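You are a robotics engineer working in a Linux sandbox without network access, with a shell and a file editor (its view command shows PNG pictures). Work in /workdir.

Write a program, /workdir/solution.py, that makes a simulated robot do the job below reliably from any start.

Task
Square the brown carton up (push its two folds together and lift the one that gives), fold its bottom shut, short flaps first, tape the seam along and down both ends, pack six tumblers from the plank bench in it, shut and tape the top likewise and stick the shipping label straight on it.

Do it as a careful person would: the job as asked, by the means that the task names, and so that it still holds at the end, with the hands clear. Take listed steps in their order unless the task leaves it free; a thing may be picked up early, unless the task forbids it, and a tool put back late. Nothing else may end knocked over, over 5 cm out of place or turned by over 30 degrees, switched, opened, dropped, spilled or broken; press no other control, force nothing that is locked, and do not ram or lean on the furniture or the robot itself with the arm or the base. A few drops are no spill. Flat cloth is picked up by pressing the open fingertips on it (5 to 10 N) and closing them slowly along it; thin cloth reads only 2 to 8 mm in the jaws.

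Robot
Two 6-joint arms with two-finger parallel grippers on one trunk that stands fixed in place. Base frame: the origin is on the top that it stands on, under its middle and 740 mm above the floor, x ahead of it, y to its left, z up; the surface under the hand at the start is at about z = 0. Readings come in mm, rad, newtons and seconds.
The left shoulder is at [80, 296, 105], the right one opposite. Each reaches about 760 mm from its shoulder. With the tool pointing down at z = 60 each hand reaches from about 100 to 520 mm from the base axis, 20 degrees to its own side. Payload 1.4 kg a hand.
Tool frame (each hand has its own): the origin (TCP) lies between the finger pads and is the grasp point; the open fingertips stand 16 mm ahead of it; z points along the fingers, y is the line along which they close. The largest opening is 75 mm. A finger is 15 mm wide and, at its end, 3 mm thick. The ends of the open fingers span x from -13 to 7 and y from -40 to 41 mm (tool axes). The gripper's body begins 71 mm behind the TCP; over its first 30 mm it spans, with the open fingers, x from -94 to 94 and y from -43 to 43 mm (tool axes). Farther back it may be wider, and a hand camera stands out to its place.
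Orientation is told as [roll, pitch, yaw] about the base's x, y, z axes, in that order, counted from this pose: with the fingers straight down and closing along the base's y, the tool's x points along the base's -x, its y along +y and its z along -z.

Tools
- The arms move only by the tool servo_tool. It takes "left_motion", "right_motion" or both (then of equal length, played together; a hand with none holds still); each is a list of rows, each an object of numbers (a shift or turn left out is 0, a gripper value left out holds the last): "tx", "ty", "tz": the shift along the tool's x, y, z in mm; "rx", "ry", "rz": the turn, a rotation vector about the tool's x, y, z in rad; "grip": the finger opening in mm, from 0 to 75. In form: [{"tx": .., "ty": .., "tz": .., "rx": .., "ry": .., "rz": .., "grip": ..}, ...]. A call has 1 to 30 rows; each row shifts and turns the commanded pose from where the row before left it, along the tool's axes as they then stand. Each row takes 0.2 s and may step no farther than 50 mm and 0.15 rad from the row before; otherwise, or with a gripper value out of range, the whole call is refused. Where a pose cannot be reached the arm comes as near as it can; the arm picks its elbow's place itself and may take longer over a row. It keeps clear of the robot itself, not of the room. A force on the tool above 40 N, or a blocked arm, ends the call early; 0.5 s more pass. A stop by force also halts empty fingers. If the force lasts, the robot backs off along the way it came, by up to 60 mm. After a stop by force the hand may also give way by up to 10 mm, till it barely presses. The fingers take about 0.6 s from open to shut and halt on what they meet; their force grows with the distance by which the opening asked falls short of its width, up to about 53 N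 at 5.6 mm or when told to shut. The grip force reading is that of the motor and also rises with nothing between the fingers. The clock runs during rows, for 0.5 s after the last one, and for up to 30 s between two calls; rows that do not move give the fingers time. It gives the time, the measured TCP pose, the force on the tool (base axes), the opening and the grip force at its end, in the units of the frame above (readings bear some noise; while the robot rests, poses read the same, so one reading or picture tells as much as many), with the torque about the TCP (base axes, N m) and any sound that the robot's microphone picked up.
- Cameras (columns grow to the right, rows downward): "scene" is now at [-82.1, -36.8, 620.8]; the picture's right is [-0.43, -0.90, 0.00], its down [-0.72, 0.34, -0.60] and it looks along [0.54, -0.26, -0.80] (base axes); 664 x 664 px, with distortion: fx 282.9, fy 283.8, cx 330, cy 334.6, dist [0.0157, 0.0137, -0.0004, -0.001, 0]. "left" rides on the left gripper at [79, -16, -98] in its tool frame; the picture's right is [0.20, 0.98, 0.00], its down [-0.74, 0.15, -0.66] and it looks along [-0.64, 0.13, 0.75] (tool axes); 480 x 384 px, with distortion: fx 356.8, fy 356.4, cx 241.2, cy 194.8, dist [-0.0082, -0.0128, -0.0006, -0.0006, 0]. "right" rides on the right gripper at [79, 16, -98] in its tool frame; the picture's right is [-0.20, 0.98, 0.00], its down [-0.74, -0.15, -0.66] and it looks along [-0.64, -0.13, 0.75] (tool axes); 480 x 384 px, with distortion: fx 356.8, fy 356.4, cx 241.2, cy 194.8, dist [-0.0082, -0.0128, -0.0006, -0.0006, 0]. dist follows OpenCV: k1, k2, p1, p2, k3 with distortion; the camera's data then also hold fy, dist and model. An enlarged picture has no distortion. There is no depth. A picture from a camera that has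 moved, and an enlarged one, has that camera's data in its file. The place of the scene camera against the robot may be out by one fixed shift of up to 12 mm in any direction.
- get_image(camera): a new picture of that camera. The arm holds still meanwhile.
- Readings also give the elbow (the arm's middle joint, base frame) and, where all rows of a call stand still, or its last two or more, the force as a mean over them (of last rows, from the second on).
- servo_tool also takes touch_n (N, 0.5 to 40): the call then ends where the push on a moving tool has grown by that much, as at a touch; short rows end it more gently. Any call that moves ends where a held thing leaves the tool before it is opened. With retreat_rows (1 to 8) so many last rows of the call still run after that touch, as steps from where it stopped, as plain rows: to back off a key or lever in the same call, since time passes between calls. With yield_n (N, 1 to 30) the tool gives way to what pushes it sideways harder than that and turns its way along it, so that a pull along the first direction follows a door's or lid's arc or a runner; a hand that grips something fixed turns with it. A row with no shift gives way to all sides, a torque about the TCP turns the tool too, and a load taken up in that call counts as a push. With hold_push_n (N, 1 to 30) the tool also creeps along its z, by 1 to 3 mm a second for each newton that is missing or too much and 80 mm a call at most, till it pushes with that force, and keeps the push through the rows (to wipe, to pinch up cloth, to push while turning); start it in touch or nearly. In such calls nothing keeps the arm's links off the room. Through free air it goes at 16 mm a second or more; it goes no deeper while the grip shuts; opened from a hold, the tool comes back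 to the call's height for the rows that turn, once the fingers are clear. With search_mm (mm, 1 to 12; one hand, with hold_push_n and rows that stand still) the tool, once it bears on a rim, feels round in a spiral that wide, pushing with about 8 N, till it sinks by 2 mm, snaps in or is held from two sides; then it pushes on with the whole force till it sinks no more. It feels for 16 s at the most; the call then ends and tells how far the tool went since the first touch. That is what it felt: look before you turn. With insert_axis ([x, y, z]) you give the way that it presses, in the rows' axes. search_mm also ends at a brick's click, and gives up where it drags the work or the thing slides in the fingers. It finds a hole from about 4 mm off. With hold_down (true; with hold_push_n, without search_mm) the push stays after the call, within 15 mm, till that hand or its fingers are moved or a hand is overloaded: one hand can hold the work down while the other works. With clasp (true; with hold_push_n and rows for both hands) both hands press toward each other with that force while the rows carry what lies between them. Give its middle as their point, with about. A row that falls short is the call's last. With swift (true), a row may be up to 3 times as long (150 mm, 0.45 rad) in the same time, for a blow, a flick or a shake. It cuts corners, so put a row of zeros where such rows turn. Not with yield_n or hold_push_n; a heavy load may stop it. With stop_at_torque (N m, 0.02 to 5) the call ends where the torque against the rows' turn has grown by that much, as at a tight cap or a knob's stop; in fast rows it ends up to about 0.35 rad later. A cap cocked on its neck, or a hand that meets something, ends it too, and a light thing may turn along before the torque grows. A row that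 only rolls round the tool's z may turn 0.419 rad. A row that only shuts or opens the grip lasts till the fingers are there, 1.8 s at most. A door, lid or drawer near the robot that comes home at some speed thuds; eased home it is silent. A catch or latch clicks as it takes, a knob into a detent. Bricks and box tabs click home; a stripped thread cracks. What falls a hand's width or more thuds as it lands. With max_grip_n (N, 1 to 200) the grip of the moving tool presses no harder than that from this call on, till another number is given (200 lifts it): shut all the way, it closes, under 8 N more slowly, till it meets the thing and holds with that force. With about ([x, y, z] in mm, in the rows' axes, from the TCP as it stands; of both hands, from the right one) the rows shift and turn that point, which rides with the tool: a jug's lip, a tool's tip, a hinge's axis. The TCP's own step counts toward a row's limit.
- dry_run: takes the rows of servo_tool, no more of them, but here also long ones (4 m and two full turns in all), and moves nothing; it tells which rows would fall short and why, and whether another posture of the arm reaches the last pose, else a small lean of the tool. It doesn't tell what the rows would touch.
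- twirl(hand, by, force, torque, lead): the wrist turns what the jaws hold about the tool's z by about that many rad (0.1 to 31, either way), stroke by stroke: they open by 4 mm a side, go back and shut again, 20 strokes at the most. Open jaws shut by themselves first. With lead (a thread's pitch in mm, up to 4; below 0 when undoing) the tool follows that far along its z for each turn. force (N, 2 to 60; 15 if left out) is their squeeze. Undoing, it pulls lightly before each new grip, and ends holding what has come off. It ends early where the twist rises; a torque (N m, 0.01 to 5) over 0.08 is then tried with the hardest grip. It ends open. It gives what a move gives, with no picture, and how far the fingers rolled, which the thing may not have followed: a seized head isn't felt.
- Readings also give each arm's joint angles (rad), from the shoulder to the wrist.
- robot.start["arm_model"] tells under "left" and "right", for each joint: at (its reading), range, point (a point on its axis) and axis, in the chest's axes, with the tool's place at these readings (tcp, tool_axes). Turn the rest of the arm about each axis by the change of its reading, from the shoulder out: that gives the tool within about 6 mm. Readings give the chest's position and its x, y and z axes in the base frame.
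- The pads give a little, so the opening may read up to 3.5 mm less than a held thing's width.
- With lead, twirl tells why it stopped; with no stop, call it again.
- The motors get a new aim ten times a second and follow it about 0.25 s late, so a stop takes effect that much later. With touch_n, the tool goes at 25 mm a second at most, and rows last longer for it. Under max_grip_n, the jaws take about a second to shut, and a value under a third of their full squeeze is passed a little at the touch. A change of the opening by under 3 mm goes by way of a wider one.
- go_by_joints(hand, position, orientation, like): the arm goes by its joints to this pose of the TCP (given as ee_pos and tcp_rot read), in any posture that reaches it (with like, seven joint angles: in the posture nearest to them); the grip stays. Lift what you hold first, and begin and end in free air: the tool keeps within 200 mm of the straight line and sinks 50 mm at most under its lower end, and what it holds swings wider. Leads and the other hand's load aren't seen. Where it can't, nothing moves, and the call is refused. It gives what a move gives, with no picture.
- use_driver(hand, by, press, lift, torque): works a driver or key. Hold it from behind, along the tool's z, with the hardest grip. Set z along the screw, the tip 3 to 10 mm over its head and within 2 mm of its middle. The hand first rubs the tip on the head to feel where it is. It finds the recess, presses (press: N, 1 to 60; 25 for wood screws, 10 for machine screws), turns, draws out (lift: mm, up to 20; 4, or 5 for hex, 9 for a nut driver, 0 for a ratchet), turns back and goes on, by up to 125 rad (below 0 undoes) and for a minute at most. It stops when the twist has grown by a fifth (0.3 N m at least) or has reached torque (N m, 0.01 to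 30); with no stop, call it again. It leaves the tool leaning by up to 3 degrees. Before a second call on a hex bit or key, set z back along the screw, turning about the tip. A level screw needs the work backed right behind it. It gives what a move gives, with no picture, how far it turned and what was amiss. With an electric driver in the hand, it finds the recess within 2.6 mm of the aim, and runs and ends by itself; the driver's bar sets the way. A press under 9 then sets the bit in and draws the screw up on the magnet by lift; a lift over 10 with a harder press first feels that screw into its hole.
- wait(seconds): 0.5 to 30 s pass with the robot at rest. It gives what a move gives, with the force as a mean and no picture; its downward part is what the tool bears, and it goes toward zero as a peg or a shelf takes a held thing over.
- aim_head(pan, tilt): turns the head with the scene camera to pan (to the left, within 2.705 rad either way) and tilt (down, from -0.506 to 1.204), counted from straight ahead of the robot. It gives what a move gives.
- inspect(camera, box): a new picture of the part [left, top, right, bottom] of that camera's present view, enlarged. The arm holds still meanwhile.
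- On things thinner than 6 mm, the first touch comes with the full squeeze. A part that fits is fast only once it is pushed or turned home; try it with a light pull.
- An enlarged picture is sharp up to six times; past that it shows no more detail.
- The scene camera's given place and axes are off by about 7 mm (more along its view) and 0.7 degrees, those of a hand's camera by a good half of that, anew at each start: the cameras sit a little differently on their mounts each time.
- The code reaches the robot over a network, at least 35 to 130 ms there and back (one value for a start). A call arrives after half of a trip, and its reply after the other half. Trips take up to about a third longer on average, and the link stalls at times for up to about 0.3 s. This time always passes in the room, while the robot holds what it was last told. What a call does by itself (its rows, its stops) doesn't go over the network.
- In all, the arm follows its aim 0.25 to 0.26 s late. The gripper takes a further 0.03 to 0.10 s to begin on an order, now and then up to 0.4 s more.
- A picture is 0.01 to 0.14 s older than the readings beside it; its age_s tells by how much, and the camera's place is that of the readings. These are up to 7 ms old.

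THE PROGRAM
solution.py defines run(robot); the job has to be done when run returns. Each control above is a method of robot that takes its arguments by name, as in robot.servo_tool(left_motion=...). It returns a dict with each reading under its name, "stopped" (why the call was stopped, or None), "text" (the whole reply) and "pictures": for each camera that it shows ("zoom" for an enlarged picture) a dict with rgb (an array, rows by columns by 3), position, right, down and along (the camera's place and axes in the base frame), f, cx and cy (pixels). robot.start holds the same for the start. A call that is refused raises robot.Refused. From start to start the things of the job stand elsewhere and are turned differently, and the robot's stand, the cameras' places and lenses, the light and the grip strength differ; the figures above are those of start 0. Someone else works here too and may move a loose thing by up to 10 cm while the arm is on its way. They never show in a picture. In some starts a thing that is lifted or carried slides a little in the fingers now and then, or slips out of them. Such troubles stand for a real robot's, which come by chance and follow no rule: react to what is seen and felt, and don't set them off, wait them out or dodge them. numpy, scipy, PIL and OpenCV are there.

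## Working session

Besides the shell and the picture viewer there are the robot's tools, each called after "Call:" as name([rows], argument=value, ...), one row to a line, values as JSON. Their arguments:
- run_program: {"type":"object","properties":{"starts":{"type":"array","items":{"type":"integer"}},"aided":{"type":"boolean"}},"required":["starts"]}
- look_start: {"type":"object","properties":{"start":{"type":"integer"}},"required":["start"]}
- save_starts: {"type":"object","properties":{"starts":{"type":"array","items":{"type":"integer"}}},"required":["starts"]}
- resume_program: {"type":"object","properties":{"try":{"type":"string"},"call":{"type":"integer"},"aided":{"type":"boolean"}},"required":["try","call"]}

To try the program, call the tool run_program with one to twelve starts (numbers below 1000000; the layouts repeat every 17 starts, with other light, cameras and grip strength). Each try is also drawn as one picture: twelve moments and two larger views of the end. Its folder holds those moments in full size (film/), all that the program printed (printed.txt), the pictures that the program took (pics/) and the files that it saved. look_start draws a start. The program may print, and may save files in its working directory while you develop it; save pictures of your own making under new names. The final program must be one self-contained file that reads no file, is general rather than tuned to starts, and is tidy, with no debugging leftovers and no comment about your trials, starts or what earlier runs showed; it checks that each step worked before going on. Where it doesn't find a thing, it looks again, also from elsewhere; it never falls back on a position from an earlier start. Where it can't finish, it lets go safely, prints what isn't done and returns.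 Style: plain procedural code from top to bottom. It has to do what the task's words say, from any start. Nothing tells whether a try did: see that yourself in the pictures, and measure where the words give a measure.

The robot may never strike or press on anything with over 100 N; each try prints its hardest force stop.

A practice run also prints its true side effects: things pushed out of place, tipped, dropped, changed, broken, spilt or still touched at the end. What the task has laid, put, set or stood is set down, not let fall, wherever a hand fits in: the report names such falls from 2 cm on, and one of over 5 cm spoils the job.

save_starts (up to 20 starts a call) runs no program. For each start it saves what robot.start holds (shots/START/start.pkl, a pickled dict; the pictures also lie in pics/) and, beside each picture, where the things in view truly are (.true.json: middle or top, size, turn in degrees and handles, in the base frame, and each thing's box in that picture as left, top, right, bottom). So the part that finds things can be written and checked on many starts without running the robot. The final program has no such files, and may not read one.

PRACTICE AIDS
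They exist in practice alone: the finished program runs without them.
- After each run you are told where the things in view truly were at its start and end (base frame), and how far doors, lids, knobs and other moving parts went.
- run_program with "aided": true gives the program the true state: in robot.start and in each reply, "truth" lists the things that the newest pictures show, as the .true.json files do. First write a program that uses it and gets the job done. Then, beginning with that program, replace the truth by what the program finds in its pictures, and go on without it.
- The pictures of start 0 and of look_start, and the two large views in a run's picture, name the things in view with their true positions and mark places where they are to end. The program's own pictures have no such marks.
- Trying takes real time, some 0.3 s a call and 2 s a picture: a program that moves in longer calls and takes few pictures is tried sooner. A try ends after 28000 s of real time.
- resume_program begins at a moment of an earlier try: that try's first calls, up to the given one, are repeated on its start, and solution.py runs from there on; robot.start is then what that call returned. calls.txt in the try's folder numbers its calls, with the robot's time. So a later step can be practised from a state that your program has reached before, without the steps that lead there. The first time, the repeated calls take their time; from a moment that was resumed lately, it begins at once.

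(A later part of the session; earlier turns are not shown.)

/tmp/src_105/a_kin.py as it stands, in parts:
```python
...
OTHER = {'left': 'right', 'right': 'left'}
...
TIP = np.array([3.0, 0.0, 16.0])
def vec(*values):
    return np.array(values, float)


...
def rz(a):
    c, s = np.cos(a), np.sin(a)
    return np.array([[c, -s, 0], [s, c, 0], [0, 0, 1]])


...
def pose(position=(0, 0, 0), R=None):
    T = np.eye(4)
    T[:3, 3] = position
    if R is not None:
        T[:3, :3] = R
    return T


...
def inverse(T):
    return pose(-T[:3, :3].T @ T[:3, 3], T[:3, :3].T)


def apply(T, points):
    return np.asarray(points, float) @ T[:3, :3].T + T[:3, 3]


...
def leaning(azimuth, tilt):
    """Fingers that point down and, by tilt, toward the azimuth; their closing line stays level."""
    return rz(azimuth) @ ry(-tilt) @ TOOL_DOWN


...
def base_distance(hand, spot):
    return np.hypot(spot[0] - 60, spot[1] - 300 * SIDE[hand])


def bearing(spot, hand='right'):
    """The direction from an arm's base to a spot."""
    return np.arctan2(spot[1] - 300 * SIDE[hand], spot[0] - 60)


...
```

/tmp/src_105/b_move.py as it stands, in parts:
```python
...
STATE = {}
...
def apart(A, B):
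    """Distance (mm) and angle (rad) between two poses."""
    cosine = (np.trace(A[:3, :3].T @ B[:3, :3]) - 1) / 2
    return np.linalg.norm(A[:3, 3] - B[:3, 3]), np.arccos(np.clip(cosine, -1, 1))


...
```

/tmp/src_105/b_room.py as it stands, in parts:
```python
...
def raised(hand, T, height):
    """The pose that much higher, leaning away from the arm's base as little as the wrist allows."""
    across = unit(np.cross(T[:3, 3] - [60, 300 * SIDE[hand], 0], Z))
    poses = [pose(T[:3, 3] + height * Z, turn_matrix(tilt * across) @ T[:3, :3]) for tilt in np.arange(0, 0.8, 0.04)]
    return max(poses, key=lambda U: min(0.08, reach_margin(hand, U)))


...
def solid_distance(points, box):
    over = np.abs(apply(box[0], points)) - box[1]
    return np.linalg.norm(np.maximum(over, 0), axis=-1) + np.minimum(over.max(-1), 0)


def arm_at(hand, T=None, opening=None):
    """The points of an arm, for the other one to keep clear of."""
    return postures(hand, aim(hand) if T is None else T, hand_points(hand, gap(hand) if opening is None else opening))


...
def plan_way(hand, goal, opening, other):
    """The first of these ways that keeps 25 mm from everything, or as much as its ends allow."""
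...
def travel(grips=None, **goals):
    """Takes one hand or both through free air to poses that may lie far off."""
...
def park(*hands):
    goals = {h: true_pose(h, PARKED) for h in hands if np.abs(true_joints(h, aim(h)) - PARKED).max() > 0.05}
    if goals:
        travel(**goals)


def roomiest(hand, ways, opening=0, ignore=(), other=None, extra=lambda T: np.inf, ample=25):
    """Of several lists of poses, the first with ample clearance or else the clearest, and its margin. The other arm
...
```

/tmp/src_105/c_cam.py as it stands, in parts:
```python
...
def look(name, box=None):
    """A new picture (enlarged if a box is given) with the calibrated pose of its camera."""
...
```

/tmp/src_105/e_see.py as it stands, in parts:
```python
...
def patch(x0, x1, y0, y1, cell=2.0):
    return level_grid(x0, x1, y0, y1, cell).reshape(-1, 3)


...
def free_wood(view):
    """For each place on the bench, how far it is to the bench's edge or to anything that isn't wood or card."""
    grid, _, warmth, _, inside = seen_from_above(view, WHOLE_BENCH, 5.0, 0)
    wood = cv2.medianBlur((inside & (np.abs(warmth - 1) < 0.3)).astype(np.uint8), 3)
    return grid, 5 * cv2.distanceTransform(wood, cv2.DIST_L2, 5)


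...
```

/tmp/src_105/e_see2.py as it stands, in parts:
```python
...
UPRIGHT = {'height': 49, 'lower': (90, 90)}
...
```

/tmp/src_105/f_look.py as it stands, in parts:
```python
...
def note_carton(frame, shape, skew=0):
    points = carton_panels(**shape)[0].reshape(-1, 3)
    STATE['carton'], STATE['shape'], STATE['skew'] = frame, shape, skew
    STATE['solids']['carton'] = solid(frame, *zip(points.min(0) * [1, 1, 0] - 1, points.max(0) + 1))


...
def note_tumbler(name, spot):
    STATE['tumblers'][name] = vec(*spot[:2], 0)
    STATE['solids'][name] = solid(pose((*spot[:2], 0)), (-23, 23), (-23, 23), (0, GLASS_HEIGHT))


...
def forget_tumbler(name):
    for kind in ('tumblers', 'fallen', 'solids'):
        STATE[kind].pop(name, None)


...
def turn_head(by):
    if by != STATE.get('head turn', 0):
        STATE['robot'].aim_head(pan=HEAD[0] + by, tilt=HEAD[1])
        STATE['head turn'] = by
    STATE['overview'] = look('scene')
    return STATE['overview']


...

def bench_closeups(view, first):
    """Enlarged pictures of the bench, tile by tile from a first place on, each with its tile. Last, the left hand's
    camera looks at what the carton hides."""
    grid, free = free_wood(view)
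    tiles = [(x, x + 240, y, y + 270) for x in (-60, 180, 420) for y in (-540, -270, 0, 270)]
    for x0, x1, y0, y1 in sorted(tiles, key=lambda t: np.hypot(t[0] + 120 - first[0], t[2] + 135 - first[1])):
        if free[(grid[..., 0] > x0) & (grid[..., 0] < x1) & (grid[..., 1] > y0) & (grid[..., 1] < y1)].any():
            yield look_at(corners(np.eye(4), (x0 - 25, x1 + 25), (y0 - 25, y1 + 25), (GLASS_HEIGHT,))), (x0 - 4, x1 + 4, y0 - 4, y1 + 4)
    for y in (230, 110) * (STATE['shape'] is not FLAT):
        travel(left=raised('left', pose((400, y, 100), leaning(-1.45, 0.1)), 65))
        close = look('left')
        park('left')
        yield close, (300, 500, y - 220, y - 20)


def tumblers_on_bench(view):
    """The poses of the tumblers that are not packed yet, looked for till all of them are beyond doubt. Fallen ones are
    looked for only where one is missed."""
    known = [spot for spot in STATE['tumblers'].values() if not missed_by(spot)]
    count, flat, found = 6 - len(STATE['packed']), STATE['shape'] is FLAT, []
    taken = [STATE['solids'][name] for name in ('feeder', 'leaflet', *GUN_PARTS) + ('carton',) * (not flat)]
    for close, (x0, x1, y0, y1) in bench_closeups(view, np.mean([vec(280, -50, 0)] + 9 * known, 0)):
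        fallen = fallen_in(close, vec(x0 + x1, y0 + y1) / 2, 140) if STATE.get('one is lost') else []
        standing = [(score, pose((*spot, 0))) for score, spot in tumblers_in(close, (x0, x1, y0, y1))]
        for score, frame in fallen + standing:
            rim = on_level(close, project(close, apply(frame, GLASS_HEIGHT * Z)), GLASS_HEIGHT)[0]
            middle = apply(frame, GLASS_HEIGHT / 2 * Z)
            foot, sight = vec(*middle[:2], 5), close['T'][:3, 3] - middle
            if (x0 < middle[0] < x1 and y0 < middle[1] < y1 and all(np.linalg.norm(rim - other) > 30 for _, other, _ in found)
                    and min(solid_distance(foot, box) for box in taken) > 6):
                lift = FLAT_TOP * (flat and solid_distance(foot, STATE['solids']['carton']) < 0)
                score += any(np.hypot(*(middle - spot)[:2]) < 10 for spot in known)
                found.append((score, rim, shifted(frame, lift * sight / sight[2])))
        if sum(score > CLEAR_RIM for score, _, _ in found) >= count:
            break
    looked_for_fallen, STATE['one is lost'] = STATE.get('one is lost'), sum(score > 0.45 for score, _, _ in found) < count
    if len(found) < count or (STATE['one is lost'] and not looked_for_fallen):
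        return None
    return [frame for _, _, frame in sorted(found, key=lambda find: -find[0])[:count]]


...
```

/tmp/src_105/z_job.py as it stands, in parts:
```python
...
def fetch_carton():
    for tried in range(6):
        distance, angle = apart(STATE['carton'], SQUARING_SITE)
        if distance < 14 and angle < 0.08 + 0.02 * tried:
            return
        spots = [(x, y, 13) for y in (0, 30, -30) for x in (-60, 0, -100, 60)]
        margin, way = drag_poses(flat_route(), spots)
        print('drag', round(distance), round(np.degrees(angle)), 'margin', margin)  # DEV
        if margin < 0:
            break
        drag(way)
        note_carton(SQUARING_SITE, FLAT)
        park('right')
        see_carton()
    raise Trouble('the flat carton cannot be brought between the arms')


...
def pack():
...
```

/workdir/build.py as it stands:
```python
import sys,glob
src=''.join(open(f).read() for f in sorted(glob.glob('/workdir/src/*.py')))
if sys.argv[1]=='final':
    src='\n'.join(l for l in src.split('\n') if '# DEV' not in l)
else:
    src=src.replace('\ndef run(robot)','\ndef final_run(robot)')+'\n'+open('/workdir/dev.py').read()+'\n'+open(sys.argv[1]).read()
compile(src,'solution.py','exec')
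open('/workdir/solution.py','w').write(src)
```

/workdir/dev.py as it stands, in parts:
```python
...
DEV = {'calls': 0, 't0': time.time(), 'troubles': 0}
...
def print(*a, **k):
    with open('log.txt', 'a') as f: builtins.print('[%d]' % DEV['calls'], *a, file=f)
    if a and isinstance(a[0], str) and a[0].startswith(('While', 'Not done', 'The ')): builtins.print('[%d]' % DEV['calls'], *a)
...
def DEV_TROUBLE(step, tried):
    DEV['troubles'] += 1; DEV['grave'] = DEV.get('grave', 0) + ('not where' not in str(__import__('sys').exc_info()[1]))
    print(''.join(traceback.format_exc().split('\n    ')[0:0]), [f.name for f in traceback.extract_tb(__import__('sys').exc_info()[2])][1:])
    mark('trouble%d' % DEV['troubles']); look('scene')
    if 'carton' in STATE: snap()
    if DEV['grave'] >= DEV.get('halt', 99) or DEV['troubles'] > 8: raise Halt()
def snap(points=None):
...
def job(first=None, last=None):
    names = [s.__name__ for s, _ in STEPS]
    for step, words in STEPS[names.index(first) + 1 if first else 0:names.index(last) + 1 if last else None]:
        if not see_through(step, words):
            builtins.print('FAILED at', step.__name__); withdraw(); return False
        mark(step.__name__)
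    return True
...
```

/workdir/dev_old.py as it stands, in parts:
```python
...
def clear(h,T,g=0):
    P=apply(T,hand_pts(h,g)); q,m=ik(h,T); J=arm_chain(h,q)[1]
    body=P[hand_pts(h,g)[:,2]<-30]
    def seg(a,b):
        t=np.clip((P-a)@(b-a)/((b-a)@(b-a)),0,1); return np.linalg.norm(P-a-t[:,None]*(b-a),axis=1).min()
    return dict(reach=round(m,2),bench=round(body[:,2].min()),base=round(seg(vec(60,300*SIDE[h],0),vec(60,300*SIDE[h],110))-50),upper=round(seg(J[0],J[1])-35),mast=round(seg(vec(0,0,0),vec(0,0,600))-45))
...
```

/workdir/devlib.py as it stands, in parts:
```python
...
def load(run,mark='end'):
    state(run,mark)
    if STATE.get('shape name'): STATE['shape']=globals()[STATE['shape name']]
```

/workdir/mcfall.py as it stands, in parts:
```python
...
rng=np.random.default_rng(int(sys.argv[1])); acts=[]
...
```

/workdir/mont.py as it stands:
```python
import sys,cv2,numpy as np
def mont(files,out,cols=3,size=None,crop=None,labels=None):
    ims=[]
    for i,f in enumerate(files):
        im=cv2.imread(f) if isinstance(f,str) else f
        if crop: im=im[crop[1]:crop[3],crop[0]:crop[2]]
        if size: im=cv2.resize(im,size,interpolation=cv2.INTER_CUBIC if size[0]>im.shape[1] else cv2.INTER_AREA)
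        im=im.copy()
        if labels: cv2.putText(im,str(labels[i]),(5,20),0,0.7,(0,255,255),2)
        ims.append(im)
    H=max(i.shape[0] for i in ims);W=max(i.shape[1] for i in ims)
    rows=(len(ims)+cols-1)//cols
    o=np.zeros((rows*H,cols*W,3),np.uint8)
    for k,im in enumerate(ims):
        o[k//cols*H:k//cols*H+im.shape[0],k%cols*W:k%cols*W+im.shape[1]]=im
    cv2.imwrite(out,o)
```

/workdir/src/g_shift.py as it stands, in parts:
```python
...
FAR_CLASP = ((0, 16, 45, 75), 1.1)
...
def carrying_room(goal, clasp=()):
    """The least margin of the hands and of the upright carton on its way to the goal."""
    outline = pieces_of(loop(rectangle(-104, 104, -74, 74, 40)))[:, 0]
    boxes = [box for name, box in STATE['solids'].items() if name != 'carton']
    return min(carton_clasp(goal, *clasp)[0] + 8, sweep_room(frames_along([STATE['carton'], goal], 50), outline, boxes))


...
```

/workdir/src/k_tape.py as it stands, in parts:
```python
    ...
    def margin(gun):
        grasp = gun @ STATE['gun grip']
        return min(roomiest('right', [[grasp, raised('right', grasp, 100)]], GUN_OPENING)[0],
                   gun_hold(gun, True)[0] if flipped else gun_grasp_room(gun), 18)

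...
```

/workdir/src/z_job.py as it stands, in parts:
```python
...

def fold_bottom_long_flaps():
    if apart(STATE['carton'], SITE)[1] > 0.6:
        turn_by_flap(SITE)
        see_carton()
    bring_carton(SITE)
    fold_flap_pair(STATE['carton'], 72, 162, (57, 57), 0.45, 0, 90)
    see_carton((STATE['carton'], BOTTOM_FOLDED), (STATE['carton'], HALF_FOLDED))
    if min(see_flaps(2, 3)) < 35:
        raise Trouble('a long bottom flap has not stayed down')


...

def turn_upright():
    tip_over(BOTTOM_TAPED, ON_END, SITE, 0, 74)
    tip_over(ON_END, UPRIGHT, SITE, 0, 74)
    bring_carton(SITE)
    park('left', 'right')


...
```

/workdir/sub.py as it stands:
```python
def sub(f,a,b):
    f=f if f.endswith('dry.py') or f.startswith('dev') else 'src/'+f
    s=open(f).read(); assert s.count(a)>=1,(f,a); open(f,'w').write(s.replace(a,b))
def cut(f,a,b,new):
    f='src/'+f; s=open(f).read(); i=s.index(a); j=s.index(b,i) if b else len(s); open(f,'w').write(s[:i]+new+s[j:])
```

View /workdir/v/b.png

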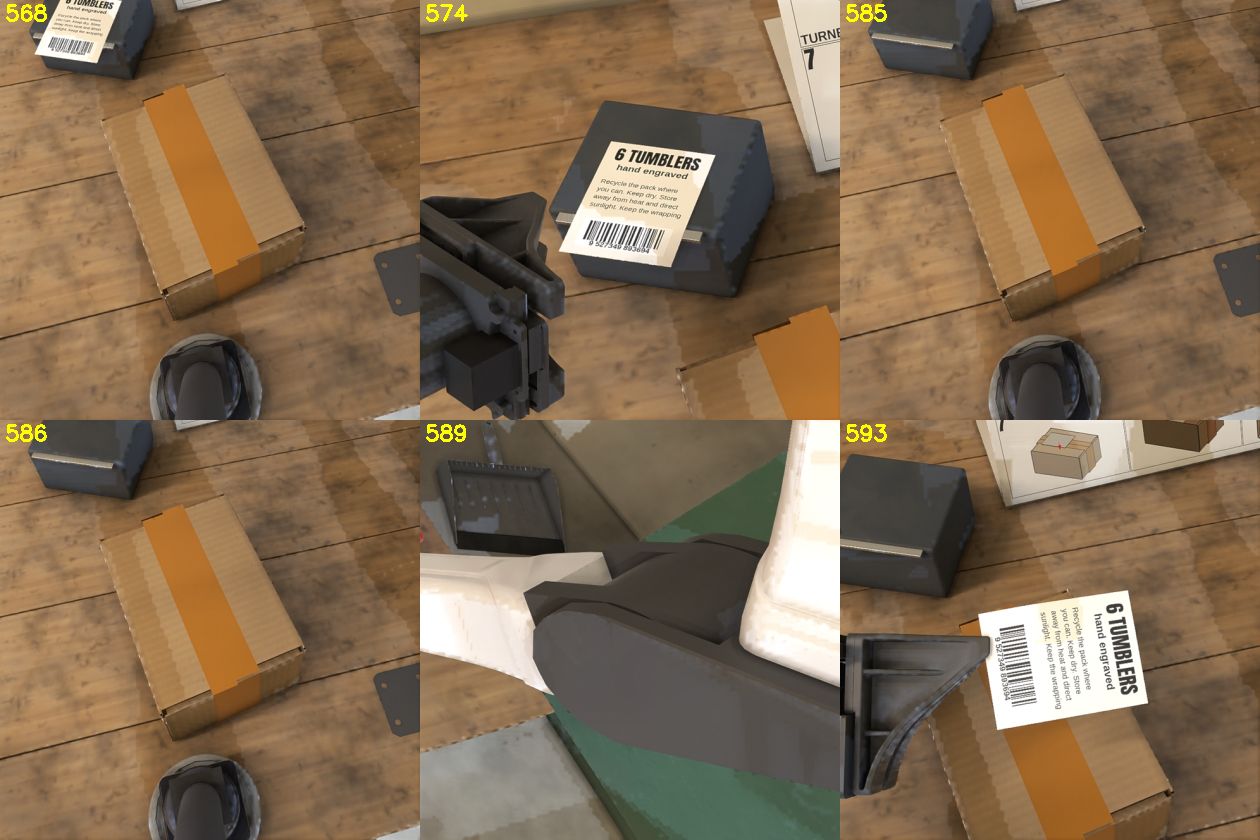

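View /workdir/v/a.png

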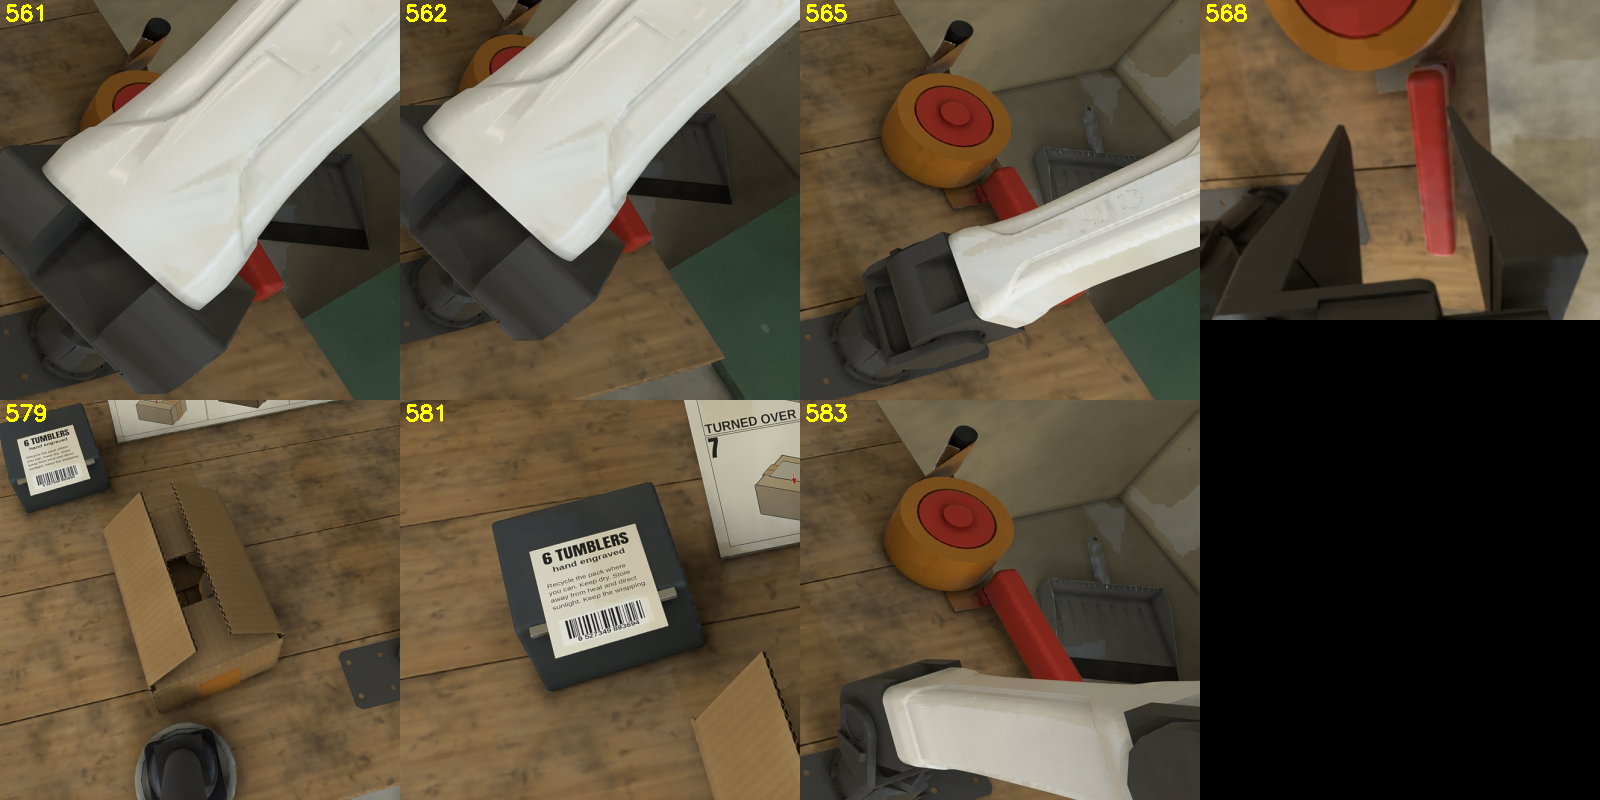

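```bash
cd /workdir && cat > t.py <<'E'
from sub import sub, cut
cut('f_look.py',"def bench_closeups(view, first):","    grid, free = free_wood(view)\n    tiles",
'''def in_plain_sight(eye, points, margin):
    """For each point, whether the line from it to the eye passes the carton and the feeder by that margin."""
    lines = points[:, None] + np.linspace(0, 0.8, 40)[:, None] * (eye - points)[:, None]
    return np.min([solid_distance(lines, STATE['solids'][name]).min(1) for name in ('carton', 'feeder')], 0) > margin


def between_fingers(hand, T, points):
    """Which of the points the camera of a hand at T sees steeply between its open fingers."""
    eye = vec(79, -16 * SIDE[hand], -98)
    rays = apply(inverse(T), points) - eye
    at_tips = eye + rays * (TIP[2] - eye[2]) / rays[:, 2:]
    seen = (np.abs(at_tips[:, :2]) < (42, 25)).all(1) & (rays @ T[2, :3] < -0.64 * np.linalg.norm(rays, axis=1))
    seen[seen] = in_plain_sight(apply(T, eye), points[seen], 5)
    return seen


def hidden_closeups(view):
    """Pictures from the hands' cameras of the places that are hidden from the head, each with its area."""
    spots = patch(100, 580, -400, 300, 12) + 40 * Z
    for name in ('carton', 'feeder', 'leaflet', 'wall'):
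        spots = spots[solid_distance(spots, STATE['solids'][name]) > 20]
    spots = spots[~in_plain_sight(view['T'][:3, 3], spots, 8)]
    poses = [(h, raised(h, pose(spot + 100 * Z, leaning(bearing(spot, h) + turn, 0.1)), 65))
             for h in SIDE for spot in patch(240, 520, -360, 280, 35) for turn in (0, -0.6, 0.6) if base_distance(h, spot) < 540]
    options = [(h, T, between_fingers(h, T, spots)) for h, T in poses]
    options = [(h, T, seen) for h, T, seen in options if seen.any() and roomiest(h, [[T]], 75)[0] > 15]
    unseen = np.ones(len(spots), bool)
    while options := [option for option in options if (option[2] & unseen).sum() > 1]:
        hand, T, seen = max(options, key=lambda option: (option[2] & unseen).sum())
        unseen &= ~seen
        print('   hidden', hand, T[:3, 3].round(), seen.sum(), unseen.sum())  # DEV
        travel({hand: 75}, **{hand: T})
        close = look(hand)
        park(hand)
        low, high = spots[seen].min(0) - 20, spots[seen].max(0) + 20
        yield close, (low[0], high[0], low[1], high[1])


def bench_closeups(view, first):
    """Enlarged pictures of the bench, tile by tile from a first place on, each with its tile; last, of what is hidden."""
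''')
cut('f_look.py',"    for y in (230, 110) *","\n\ndef tumblers_on_bench","    yield from hidden_closeups(view)\n")
E
python3 t.py; cat > t1.py <<'E'
import devlib,time
from devlib import *
G=devlib.__dict__
def tr(g,**k):
    for h,T in k.items(): plan_way(h,T,75,arm_at(OTHER[h]))
G['travel']=tr; G['look']=lambda h:None; G['park']=lambda h:None
out=[]
G['print']=lambda *a:out.append(' '.join(map(str,a[1:])))
for r in sorted(glob.glob('runs/103_*/mark_turn_upright.pkl')):
  for m in ('turn_upright','fold_bottom_long_flaps','survey'):
    load(r.split('/')[1],m); t=time.time(); out.clear()
    list(hidden_closeups(STATE['overview'])); print(r[5:17],m[:6],round(time.time()-t,1),' | '.join(out).replace('165.','').replace('.',''))
E
python3 t1.py
```

```text
103_start153 turn_u 1.1 left [310 105 ] 80 94 | right [ 275 -175  ] 35 63 | right [ 450 -210  ] 22 41 | left [450  35 ] 5 36 | right [485 -70 ] 7 31 | left [345 105 ] 51 29
103_start153 fold_b 1.1 left [345 105 ] 82 149 | right [ 275 -210  ] 32 117 | right [ 450 -210  ] 22 95 | left [275 140 ] 45 74 | left [450  35 ] 6 68 | right [485 -70 ] 7 63 | left [415 140 ] 6 60
103_start153 survey 0.8 right [ 450 -210  ] 22 12 | left [450  35 ] 5 7 | right [485 -70 ] 7 2
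103_start154 turn_u 1.1 right [ 310 -140  ] 79 125 | left [310 105 ] 67 83 | right [ 275 -175  ] 46 68 | left [485 175 ] 13 55 | right [450 -35 ] 10 45 | right [ 275 -175  ] 58 41 | left [450 175 ] 11 38 | right [485   0 ] 3 35 | left [520 140 ] 11 33
103_start154 fold_b 1.2 right [ 345 -175  ] 85 192 | left [275 140 ] 41 151 | right [ 275 -210  ] 61 120 | left [485 175 ] 13 107 | left [345 105 ] 35 94 | right [450 -35 ] 10 84 | right [415 -70 ] 25 76 | left [450 175 ] 11 73 | right [485   0 ] 3 70 | right [ 380 -105  ] 55 67 | left [520 140 ] 11 65
103_start154 survey 0.9 left [485 175 ] 13 20 | right [450 -35 ] 10 10 | left [450 175 ] 11 7 | right [485   0 ] 3 4 | left [520 140 ] 11 2
103_start155 turn_u 1.1 left [310 105 ] 72 118 | right [ 310 -175  ] 61 67 | right [ 485 -105  ] 16 51 | left [520  70 ] 11 41 | right [ 275 -175  ] 54 33 | left [380 -70 ] 6 31
103_start155 fold_b 1.2 right [ 275 -210  ] 69 182 | left [345  70 ] 56 130 | left [275 140 ] 47 109 | right [ 485 -105  ] 16 93 | right [ 380 -105  ] 15 79 | left [520  70 ] 11 69 | left [380 105 ] 10 63
103_start155 survey 0.9 right [ 450 -140  ] 15 11 | left [485  70 ] 8 6 | left [485   0 ] 7 4
103_start156 turn_u 1.2 left [310 105 ] 85 113 | right [ 275 -175  ] 53 67 | right [ 415 -245  ] 25 42 | right [380 -70 ] 10 34 | right [ 450 -105  ] 5 31
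103_start156 fold_b 1.2 left [345  70 ] 98 189 | right [ 275 -210  ] 42 149 | left [275 140 ] 50 123 | right [ 415 -245  ] 25 98 | left [380 105 ] 58 78 | left [380 -35 ] 24 62 | right [ 450 -105  ] 5 58
103_start156 survey 0.8 right [ 415 -245  ] 25 7 | right [ 415 -105  ] 8 1
103_start159 turn_u 1.1 left [310 105 ] 79 85 | right [ 275 -175  ] 30 58 | right [ 415 -245  ] 14 44 | left [345  70 ] 60 35 | left [450   0 ] 5 30 | left [450 -35 ] 2 28
103_start159 fold_b 1.2 left [345 105 ] 84 156 | right [ 275 -210  ] 27 129 | left [275 140 ] 42 108 | left [380  35 ] 40 91 | right [ 415 -245  ] 14 77 | left [450   0 ] 6 72 | left [450 -35 ] 2 70 | left [415 140 ] 5 68 | left [310 140 ] 59 66
103_start159 survey 0.9 left [415  35 ] 9 13 | right [ 380 -210  ] 8 5 | left [415 -35 ] 7 0
103_start160 turn_u 1.0 left [310 105 ] 85 107 | right [ 310 -175  ] 80 39 | right [ 275 -175  ] 58 31 | left [380 105 ] 18 28
103_start160 fold_b 1.1 right [ 345 -175  ] 91 224 | left [345 105 ] 86 143 | right [ 275 -210  ] 65 111 | right [ 415 -140  ] 49 89 | left [275 140 ] 39 72 | left [380 105 ] 68 58
103_start160 survey 0.7 
103_start162 turn_u 1.1 right [ 310 -140  ] 84 116 | left [310 105 ] 65 75 | left [450 175 ] 15 60 | right [ 275 -175  ] 45 46 | left [485 140 ] 11 41 | right [ 275 -175  ] 57 37 | left [275 105 ] 49 35 | right [485   0 ] 5 33
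103_start162 fold_b 1.2 right [ 345 -175  ] 87 210 | left [345  70 ] 61 162 | right [ 275 -210  ] 63 131 | left [275 140 ] 43 102 | left [450 175 ] 15 87 | left [380  35 ] 32 77 | left [485 140 ] 11 72 | left [415 -35 ] 24 68 | right [485   0 ] 5 66
103_start162 survey 0.8 left [380 105 ] 18 2 | left [415 140 ] 5 0
103_start163 turn_u 1.0 left [310 105 ] 85 92 | right [ 275 -175  ] 44 56 | left [380   0 ] 18 47 | right [ 415 -280  ] 7 40 | right [ 485 -175  ] 4 36 | left [450 -35 ] 2 34
103_start163 fold_b 1.1 left [345 105 ] 90 177 | right [ 380 -105  ] 66 142 | right [ 275 -210  ] 34 109 | left [275 140 ] 50 84 | right [ 415 -280  ] 7 77 | right [ 485 -175  ] 4 73 | left [450 -35 ] 2 71 | left [415 140 ] 4 69
103_start163 survey 0.8 right [ 380 -210  ] 12 11 | right [ 345 -210  ] 10 6 | left [380   0 ] 4 2
103_start165 turn_u 0.9 right [ 310 -140  ] 83 101 | left [310 105 ] 79 46 | right [ 275 -175  ] 44 32 | right [ 275 -175  ] 57 28 | left [275 105 ] 49 26
103_start165 fold_b 1.0 left [345  70 ] 98 191 | right [ 345 -175  ] 83 127 | right [ 275 -210  ] 60 98 | left [310 105 ] 65 73 | left [275 140 ] 48 59 | right [415 -70 ] 21 54 | left [415 105 ] 12 52
103_start165 survey 0.7 
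103_start167 turn_u 1.0 left [310 105 ] 86 120 | right [ 310 -175  ] 72 60 | right [ 485 -350  ] 17 43 | right [ 275 -175  ] 57 35 | right [ 485 -140  ] 5 30 | left [380   0 ] 30 28
103_start167 fold_b 1.2 left [345 105 ] 92 252 | right [ 345 -175  ] 89 168 | right [ 275 -210  ] 63 137 | left [275 140 ] 48 114 | right [ 415 -140  ] 49 96 | right [ 485 -350  ] 17 79 | left [380 105 ] 68 68 | right [ 485 -140  ] 5 63
103_start167 survey 0.8 right [ 485 -350  ] 17 5 | right [ 485 -140  ] 5 0
103_start169 turn_u 1.1 right [ 310 -140  ] 85 126 | left [310 105 ] 80 71 | right [ 485 -350  ] 16 55 | right [ 275 -175  ] 46 40 | right [ 485 -140  ] 5 35 | right [ 275 -175  ] 58 31 | left [415   0 ] 4 29 | left [275 105 ] 49 27
103_start169 fold_b 1.2 left [345  70 ] 98 229 | right [ 345 -175  ] 85 163 | left [310 105 ] 73 131 | right [ 275 -210  ] 60 102 | right [ 485 -350  ] 16 86 | left [275 140 ] 50 71 | right [ 380 -140  ] 82 62 | right [ 485 -140  ] 5 57 | left [450 -35 ] 4 55
103_start169 survey 0.8 right [ 485 -350  ] 16 5 | right [ 485 -140  ] 5 0
```

```bash
cd /workdir && cat >> t1.py <<'E'
E
cat > t2.py <<'E'
exec(open('t1.py').read().split("for r in sorted")[0])
for r,m in (('103_start156','turn_upright'),('103_start154','fold_bottom_long_flaps')):
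    load(r,m); g=hidden_closeups(STATE['overview'])
    for _ in g: L=g.gi_frame.f_locals; spots,unseen=L['spots'],L['unseen']
    M={(round(s[0]),round(s[1])):'#' if u else 'o' for s,u in zip(spots,unseen)}
    for x in range(580,100,-12):
        print(x,''.join(M.get((x,y),'+' if min(solid_distance(vec(x,y,40),STATE['solids'][n]) for n in ('carton','feeder','leaflet','wall'))<0 else ' ') for y in range(180,-330,-12)))
E
python3 t2.py
```

```text
580                      ++++++++              
568                       ++++++               
556                        ++++                
544                         ++    oo           
532                              oooo          
520                             o  ooo         
508                            o    ooo        
496                           o  ++  ooo       
484                          o  ++++  ooo      
472                         o  ++++++  ooo     
460                        o  ++++++++  ooo    
448                          ++++++++++  o#    
436                         ++++++++++++       
424                        ++++++++++++++      
412                   ooo   ++++++++++++       
400             oooooooooo   ++++++++++        
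388          oooooooooo#ooo   ++++++++         
376          ooooooooooooooo   ++++++          
364          oooooooooooooooo   ++++           
352          ooooooooooooooooo   ++            
340          oooooooooooooooooo                
328          oooooooooooooooooo                
316           oooooooo#      ooo               
304           ooo            ooo               
292                  +++++++ ooo               
280             ++++++++++++ ooo               
268            +++++++++++++  oo               
256             ++++++++++++  #o               
244             ++++++++++++  ###              
232             ++++++++++++  ###              
220             +++++++++++++ ###              
208             +++++++++++++ ###              
196             +++++++++++++  ##              
184              ++++++++++++  ##              
172              ++++++++++++  ###             
160              ++++++++++++  ###             
148              +++++++++++++ ###             
136              +++++++++++++  #              
124              +++++++++++++  #              
112               ++++++++++++                 
580        ooo          +++++++++++++++++++++++
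568        ooooo        +++++++++++++++++++++++
556       oo ooo#o      +++++++++++++++++++++++
544       o     oooo    +++++++++++++++++++++++
532       o ++    oooo  +++++++++++++++++++    
520      o  ++++    o#  +++                    
508      o +++++++                             
496     o  ++++++++++                          
484     o  +++++++++++       o                 
472    o  +++++++++++   oooooo                 
460    o  +++++++++++ oooooooo                 
448      +++++++++++  ooooooooo                
436      +++++++++++  ooooooooo                
424       +++++++++  oooooooooo                
412         +++++++  oooooooooo                
400           ++++  ooooooooooo                
388              +  oooooooooooo               
376         ooo    ooooooooooooo               
364         ooooo  ooo###ooooooo               
352          ooooooo####oooooooo               
340          oooooooo###oooooooo               
328          oooooooo####o oooooo              
316          ooooooooo      ooooo              
304           ooo        ++  oooo              
292                 +++++++  #ooo              
280             +++++++++++  ##ooo             
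268            +++++++++++++ ####o             
256            +++++++++++++ #####             
244            +++++++++++++  ####             
232             ++++++++++++  ####             
220             ++++++++++++  #####            
208             +++++++++++++ #####            
196             +++++++++++++  ####            
184             +++++++++++++  ####            
172              ++++++++++++  ####            
160              ++++++++++++  ###             
148              +++++++++++++ ###             
136              +++++++++++++  #              
124              +++++++++++++                 
112               ++++++++++++                 
```

```bash
cd /workdir && cat > t.py <<'E'
from sub import sub, cut
sub('f_look.py',"for spot in patch(240, 520, -360, 280, 35) for turn","for spot in patch(130, 520, -360, 280, 35) for turn")
sub('f_look.py',"if (option[2] & unseen).sum() > 1]","if (option[2] & unseen).sum() > 3]")
E
python3 t.py; python3 t2.py | awk '$1<330' | cut -c1-45 | pr -2 -t -w 100
```

```text
328	     oooooooooooooooooo			  328	       oooooooo####o oooooo
316	      oooooooo#	     ooo		  316	       ooooooooo      ooooo
304	      ooo	     ooo		  304		ooo	   ++  oooo
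292		     +++++++ ooo		  292		      +++++++  oooo
280		++++++++++++ ooo		  280		  +++++++++++  ooooo
268	       +++++++++++++  oo		  268		 +++++++++++++ ooooo
256		++++++++++++  #o		  256		 +++++++++++++ ooooo
244		++++++++++++  ooo		  244		 +++++++++++++	oooo
232		++++++++++++  ooo		  232		  ++++++++++++	oooo
220		+++++++++++++ ooo		  220		  ++++++++++++	ooooo
208		+++++++++++++ ooo		  208		  +++++++++++++ ooooo
196		+++++++++++++  oo		  196		  +++++++++++++	 oooo
184		 ++++++++++++  oo		  184		  +++++++++++++	 oooo
172		 ++++++++++++  oo#		  172		   ++++++++++++	 oooo
160		 ++++++++++++  oo#		  160		   ++++++++++++	 #oo
148		 +++++++++++++ oo#		  148		   +++++++++++++ ###
136		 +++++++++++++	#		  136		   +++++++++++++  #
124		 +++++++++++++	#		  124		   +++++++++++++
112		  ++++++++++++			  112		    ++++++++++++
```

```bash
cd /workdir && cat mcfall.py; cat mc; sed -n 1,200p dry.py | cut -c1-200
```

```text
# how many fallen tumblers can be stood up?   python3 mcfall.py seed count
import sys,builtins
from devlib import *
import devlib
G=devlib.__dict__; G['print']=lambda *a,**k:None; say=builtins.print
rng=np.random.default_rng(int(sys.argv[1])); acts=[]
def put(h,T):
    name=acts[-1][1]; hold=acts[-1][2]; F=T@inverse(hold)
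    if F[2,2]>0.5: note_tumbler(name,F[:3,3])
    else: note_fallen(name,F)
def grip(h,name,grasp,frame,rest): acts.append((h,name,inverse(frame)@grasp)); forget_tumbler(name)
def take(h,name,grasp): acts.append((h,name,None)); forget_tumbler(name)
def put2(h,T):
    if acts[-1][2] is None: note_tumbler(acts[-1][1],T[:3,3])
    else: put(h,T)
no=lambda *a,**k:None
G.update(grip_tumbler=grip,take_tumbler=take,put_tumbler=put2,travel=no,park=no,see_tumblers=no,move=no,set_grip=no,confirm_tumbler=lambda *a:0*Z)
G['bring_carton']=lambda goal,w=0:(note_carton(goal,UPRIGHT),acts.append((0,0,None)))
marks=sorted(glob.glob('/workdir/runs/10[23]*/mark_turn_upright.pkl')+glob.glob('/workdir/runs/10[23]*/mark_make_room.pkl'))
ok=0;N=int(sys.argv[2]);fails=[]
for i in range(N):
    m=marks[rng.integers(len(marks))]; load(m.split('/')[-2],m.split('mark_')[1][:-4]); acts.clear(); STATE['misses']=[]
    name=list(STATE['tumblers'])[rng.integers(6)]; spot=STATE['tumblers'][name]; forget_tumbler(name)
    def room_(F): return min((solid_distance(apply(F,tumbler_outline(10)),b).min(),n) for n,b in STATE['solids'].items() if n!='label')
    while True:
        goal=vec(200,-40,0)+[0,rng.normal()*60,0]; p=spot+(goal-spot)*rng.random()**2+np.r_[rng.normal(size=2)*25,0]
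        F=place(*p[:2],rng.random()*360)@pose((-29,0,18.4),ry(1.48))
        if room_(F)[0]>0: break
    apex=apply(F,-145*Z)*[1,1,0]; s=rng.choice([-1,1]); R=pose(apex,rz(s*0.01))@pose(-apex)
    for k in range(int(rng.exponential(50))):
        if room_(R@F)[0]<0 or min(base_distance(h,apply(F,29*Z)) for h in SIDE)<90 or np.hypot(*apply(F,29*Z)[:2])<80: break
        F=R@F
    note_fallen(name,F); del STATE['solids'][name]; near=room_(F); note_fallen(name,F)
    try: gather_tumblers(); ok+=1; res='ok'
    except Trouble as e: res='FAIL '+str(e)[:12]; fails.append((m,name,F))
    kinds=''.join('n' if a[2] is None else 'L' if abs(a[2][2,1])>.5 else 'a' for a in acts)
    say(res,kinds,m.split('/')[-2][4:],m.split('mark_')[1][:4],apply(F,29*Z)[:2].round(),round(np.degrees(np.arctan2(F[1,2],F[0,2]))),round(near[0]),near[1],flush=True)
say(ok,'of',N); pickle.dump(fails,open('/tmp/fails%s.pkl'%sys.argv[1],'wb'))
#!/bin/bash
# background monte-carlo dry runs
cd /workdir; export OMP_NUM_THREADS=1 OPENBLAS_NUM_THREADS=1; mkdir -p /tmp/mc
echo "$@" | tr ' ' '\n' | xargs -P2 -I{} sh -c 'nice -n 19 python3 dry.py {} > /tmp/mc/{}.txt 2>&1'
# kinematic dry run of the whole job with faked perception:  python3 dry.py LAYOUT [last step]
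import os,sys,pickle,inspect,time,builtins,numpy as np
seed=int(sys.argv[1]); n=seed%100; rng=np.random.default_rng(seed); os.makedirs('/tmp/dry%d'%seed,exist_ok=True); os.chdir('/tmp/dry%d'%seed)
import glob
src=''.join(open(f).read() for f in sorted(glob.glob('/workdir/src/*.py'))).replace('\ndef run(robot)','\ndef final_run(robot)')+open('/workdir/dev.py').read()
g={}; exec(compile(src,'solution.py','exec'),g); globals().update({k:v for k,v in g.items() if not k.startswith('__') and k!='print'})
S=STATE; L=pickle.load(open('/workdir/layouts.pkl','rb'))[n]
QUIET=('   roll','   lift','   fold','   drag','   levels','   shoved','   packed','take','MARK','   carton')
def say(*a,**k):
    if not (a and isinstance(a[0],str) and a[0].startswith(QUIET)): builtins.print(*[round(float(x),1) if isinstance(x,(float,np.floating)) else x for x in a])
g['print']=say
WORST={}
class Fake:
    class Refused(Exception): pass
    start=pickle.load(open('/workdir/shots/2/start.pkl','rb'))
    def servo_tool(s,left_motion=None,right_motion=None,**kw):
        r=dict(S['reading']); names=[]; f=sys._getframe()
        while f: names.append(f.f_code.co_name); f=f.f_back
        who=next(x for x in names[1:] if x not in ('g','play','move','steer','set_grip','go','roll','lift','bear_down','<genexpr>','<listcomp>','swing','dab','let_go'))
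        for h,m in (('left',left_motion),('right',right_motion)):
            if not m: continue
            T=S['command'][h]; q=true_joints(h,aim(h)); U=fk(h,q-joint_error(h,q-joint_error(h,q))); r[h+'_ee_pos']=list(U[:3,3]); r[h+'_tcp_rot']=list(Rotation.from_matrix(U[:3,:3]@TOOL_DOWN).as_eule
            for row in m[::-1]:
                if np.linalg.norm([row['tx'],row['ty'],row['tz']])>50 or np.linalg.norm([row['rx'],row['ry'],row['rz']])>0.15: print('   ROW TOO LONG',who,h,row)
                out=hand_points(h,row.get('grip',r[h+'_finger_gap'])); V=to_true(h,T); clouds,thick=postures(h,V,out)
                vals={'reach':100*reach_margin(h,V)+8,'body':body_room(h,clouds)+5}
                load=apply(V,S['held'][h]); pts=np.vstack([clouds[0],load]); ar=np.r_[thick,np.zeros(len(load))]
                for name,box in S['solids'].items():
                    if name=='carton' and who!='travel': continue
                    if who in ('take_tumbler','grip_tumbler','put_tumbler') and name.startswith('tumbler') and np.linalg.norm((S['tumblers'][name]-T[:3,3])[:2])<30: continue
                    if who in ('lift_gun','put_gun_down') and name in GUN_PARTS or 'drag_gun' in names and name in GUN_PARTS or who in ('pick_label','hold_label') and name in ('label','feeder') or 'sl
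                    vals[name]=(solid_distance(pts,box)-ar).min()
                for k,v in vals.items():
                    if v<4: WORST[(who,h,k)]=min(WORST.get((who,h,k),99),round(v))
                T=T@inverse(pose([row['tx'],row['ty'],row['tz']],turn_matrix([row['rx'],row['ry'],row['rz']])))
            if 'grip' in m[-1]:
                r[h+'_finger_gap']=m[-1]['grip']
                if m[-1]['grip']==0 and 'set_grip' in names: r[h+'_finger_gap']={'lift_gun':22,'grip_tumbler':47}.get(names[names.index('set_grip')+1],0)
            k=len(m)
        r['clock']+=0.2*k+0.7; r['stopped']=None; r['text']=''; r['heard']='snap' if 'tape_seam' in names and '<genexpr>' in names else 'rip'
        return r
    def __getattr__(s,n): return lambda **kw: S['reading']
def nothing(*a,**k): return None
for name in ('look','look_at','snap','confirm_carton','confirm_label','true_up_gun','carton_view','mark','DEV_CARTON'): g[name]=nothing
def parked(): park('left','right')
for name in ('see_tumblers','see_gun','see_label'): g[name]=parked
def fake_survey():
    swing(left=PARKED,right=PARKED)
    S['solids']['wall']=solid(L['wall'],(0,200),(-2000,2000),(-100,1500)); S['solids']['leaflet']=solid(L['leaflet']@pose(R=ry(np.pi/6)),(0,170),(-210,210),(0,306))
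    S['wood']=pickle.load(open('/workdir/woods.pkl','rb'))[n]
    note_label(L['label']); note_carton(L['flat'],FLAT); note_gun(L['gun'])
    for k,t in enumerate(L['tumblers']): note_tumbler('tumbler %d'%k,t)
    S['overview']={'T':pose((-82,-37,620))}; S['homes']={'label':S['label'],'gun':S['gun']}; S['carton view']=None
def see_carton(*e):
    if e: note_carton(e[0][0]@(place(*rng.normal(size=2)*5,rng.normal()*(4 if e[0][1] is FLAT else 2.2)) if seed>99 else np.eye(4)),e[0][1])
    elif seed>99 and S['shape'] is FLAT: note_carton(S['carton']@place(*rng.normal(size=2)*7,rng.normal()*6),FLAT)
    return S['shape']
g.update(see_carton=see_carton,confirm_gun=lambda:S['gun'],feel_down=lambda *a:0,tape_shows=lambda:True,fit_carton=lambda v,s,f,*a:(f,1),
    fit_label=lambda v,f:(f,vec(100,76)),see_flaps=lambda *k:[0,0] if S['shape'] is UPRIGHT or (S['shape'] is TOP_CREASED and k==(2,3)) else [80,80],fit_gun=lambda v,gun:(gun,1),
    confirm_tumbler=lambda h,s:0*Z,label_in=lambda v:None,turn_head=nothing,fit_skewed=lambda v,s,f:(f,1,0))
_sq=square_carton
def fake_square():
    keep=g['pushing']; g['pushing']=lambda h,T,*a:T; _sq(); g['pushing']=keep
g['square_carton']=fake_square
_ts=tape_seam
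g['tape_seam']=lambda *a:_ts(*a) or True
begin(Fake())
if seed>99:
    cals=sorted(glob.glob('/workdir/runs/09*/mark_calibrate.pkl')+glob.glob('/workdir/runs/08*/mark_calibrate.pkl')+glob.glob('/workdir/runs/059*/mark_cal.pkl'))
    c=pickle.load(open(cals[rng.integers(len(cals))],'rb'))[0]; S.update({k:c[k] for k in ('offset','shift','sag')})
    L['tumblers']=[t+np.r_[rng.normal(size=2)*2,0][:len(t)] for t in L['tumblers']]
fake_survey()
for step,words in STEPS[2:]:
    t=time.time(); c=S['reading']['clock']; WORST.clear()
    try: step()
    except Trouble as e:
        import traceback; print('TROUBLE',step.__name__,e,[f.name for f in traceback.extract_tb(sys.exc_info()[2])][1:]); print(WORST); S['shape name']=shape_name(S['shape']); os.makedirs('/tmp/dry%d'
    print('==',step.__name__,'cpu %d sim %d'%(time.time()-t,S['reading']['clock']-c),' '.join('%s.%s.%s=%d'%(a,b[0],k,v) for (a,b,k),v in WORST.items()))
    if step.__name__ in sys.argv[2:]: break
    if step.__name__==os.environ.get('DROP'):
        for k in range(int(os.environ.get('DROPS',4))):
            for p in GUN_PARTS: S['solids'].pop(p,None)
            while True:
                G=place(rng.uniform(330,620),rng.uniform(-560,-100),rng.uniform(-30,180))@(FLIPPED if rng.random()<.6 else np.eye(4))
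                if min(solid_distance(apply(G,GUN_OUTLINE),b).min() for b in S['solids'].values())>3: break
            note_gun(G); S['gun dropped']=True; WORST.clear(); t=time.time(); print('DROP',G[:2,3].round(),round(np.degrees(yaw_of(G))),round(G[2,2]))
            try: recover_gun(); print('  -> ok',round(time.time()-t),WORST)
            except Trouble as e:
                print('  -> FAIL',e,round(time.time()-t))
                for h in list(S['holding']): let_go(h,40)
        break
```

```bash
cd /workdir && cat > mcmove.py <<'E'
# moved (standing) tumblers at packing time
exec(open('mcfall.py').read().split("marks=")[0])
G['pack_tumbler']=lambda h:STATE['packed'].append(h)
def bring(goal,w=0):
    if apart(goal,STATE['carton'])[0]>14:
        if carrying_room(goal,FAR_CLASP)<-5: say('   tight carry',round(carrying_room(goal,FAR_CLASP)))
        note_carton(goal,UPRIGHT); acts.append((0,0,None))
G['bring_carton']=bring
marks=sorted(glob.glob('/workdir/runs/10[23]*/mark_turn_upright.pkl')); ok=0; N=int(sys.argv[2])
for i in range(N):
    m=marks[rng.integers(len(marks))]; load(m.split('/')[-2],'turn_upright'); acts.clear(); STATE['misses']=[]
    name=list(STATE['tumblers'])[rng.integers(6)]; spot=STATE['tumblers'][name]; forget_tumbler(name)
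    while True:
        p=spot+rng.uniform(40,100)*rz(rng.random()*6.28)[:,0]
        near=min((round(solid_distance(p+10*Z,b)),n) for n,b in STATE['solids'].items())
        if near[0]>26: break
    note_tumbler(name,p)
    try: pack(); ok+=1
    except Trouble as e: say('FAIL',e,m.split('/')[-2][4:],p[:2].round(),near,len(STATE['packed']),[round(base_distance(h,p)) for h in SIDE],flush=True)
say(ok,'of',N)
E
export OMP_NUM_THREADS=1 OPENBLAS_NUM_THREADS=1; time (timeout 300 python3 -u mcmove.py 1 100 > /tmp/g1.txt &  timeout 300 python3 -u mcmove.py 2 100 > /tmp/g2.txt; wait); cat /tmp/g1.txt /tmp/g2.txt
```

```text
FAIL no hand can get at a tumbler start153 [476. 244.] (30, 'wall') 5 [419, 684]
FAIL no hand can get at a tumbler start136 [600. 107.] (37, 'wall') 5 [573, 676]
98 of 100
FAIL no hand can get at a tumbler start136 [624.  78.] (40, 'wall') 5 [606, 679]
99 of 100
real	0m50.050s
user	1m38.078s
sys	0m0.196s
```

```bash
cd /workdir && cat > t.py <<'E'
from sub import sub, cut
sub('z_job.py',"    for tried in range(6):\n        try:\n            if tried:","    for tried in range(9):\n        try:\n            if tried:")
E
python3 t.py; sed -i "s/or DEV\['troubles'\] > 8: raise Halt()/or DEV['troubles'] > DEV.get('most', 8): raise Halt()/; s/('not where' not in str(__import__('sys').exc_info()\[1\]))/(not any(w in str(__import__('sys').exc_info()[1]) for w in ('not where', 'left the tool')))/" dev.py; grep -n "grave" dev.py | cut -c1-220
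cat > e_stress.py <<'E'
def experiment(robot):
    rng = np.random.default_rng(int(robot.start['pictures']['scene']['f'] * 1000))
    left = {'gun': int(rng.random() < 0.5), 'tumbler': 4}
    def slip(name):
        kind = name.split()[0]
        if left[kind] and rng.random() < (1 if kind == 'gun' else 0.3):
            left[kind] -= 1
            return rng.uniform(40, 450) if kind == 'gun' else 15 + 300 * rng.random() ** 2
        return 1e9
    DEV.update(slip=slip, halt=3, most=14, snaps=False)
    job(last='pack'); look('scene')
E
HIDE='^(==|  |relo|drag|gun|carry|label|smooth|berth|slide)' ./dd 201 203 | head -20; python3 build.py e_stress.py
```

```text
63:    DEV['troubles'] += 1; DEV['grave'] = DEV.get('grave', 0) + (not any(w in str(__import__('sys').exc_info()[1]) for w in ('not where', 'left the tool')))
67:    if DEV['grave'] >= DEV.get('halt', 99) or DEV['troubles'] > DEV.get('most', 8): raise Halt()
##### 201
route 22.0 5
route 22.0 5
turn by flap 37.9 right
##### 203
route 22.0 16
route 22.0 16
route 22.0 3
route 22.0 3
route 22.0 3
turn by flap 37.4 right
```

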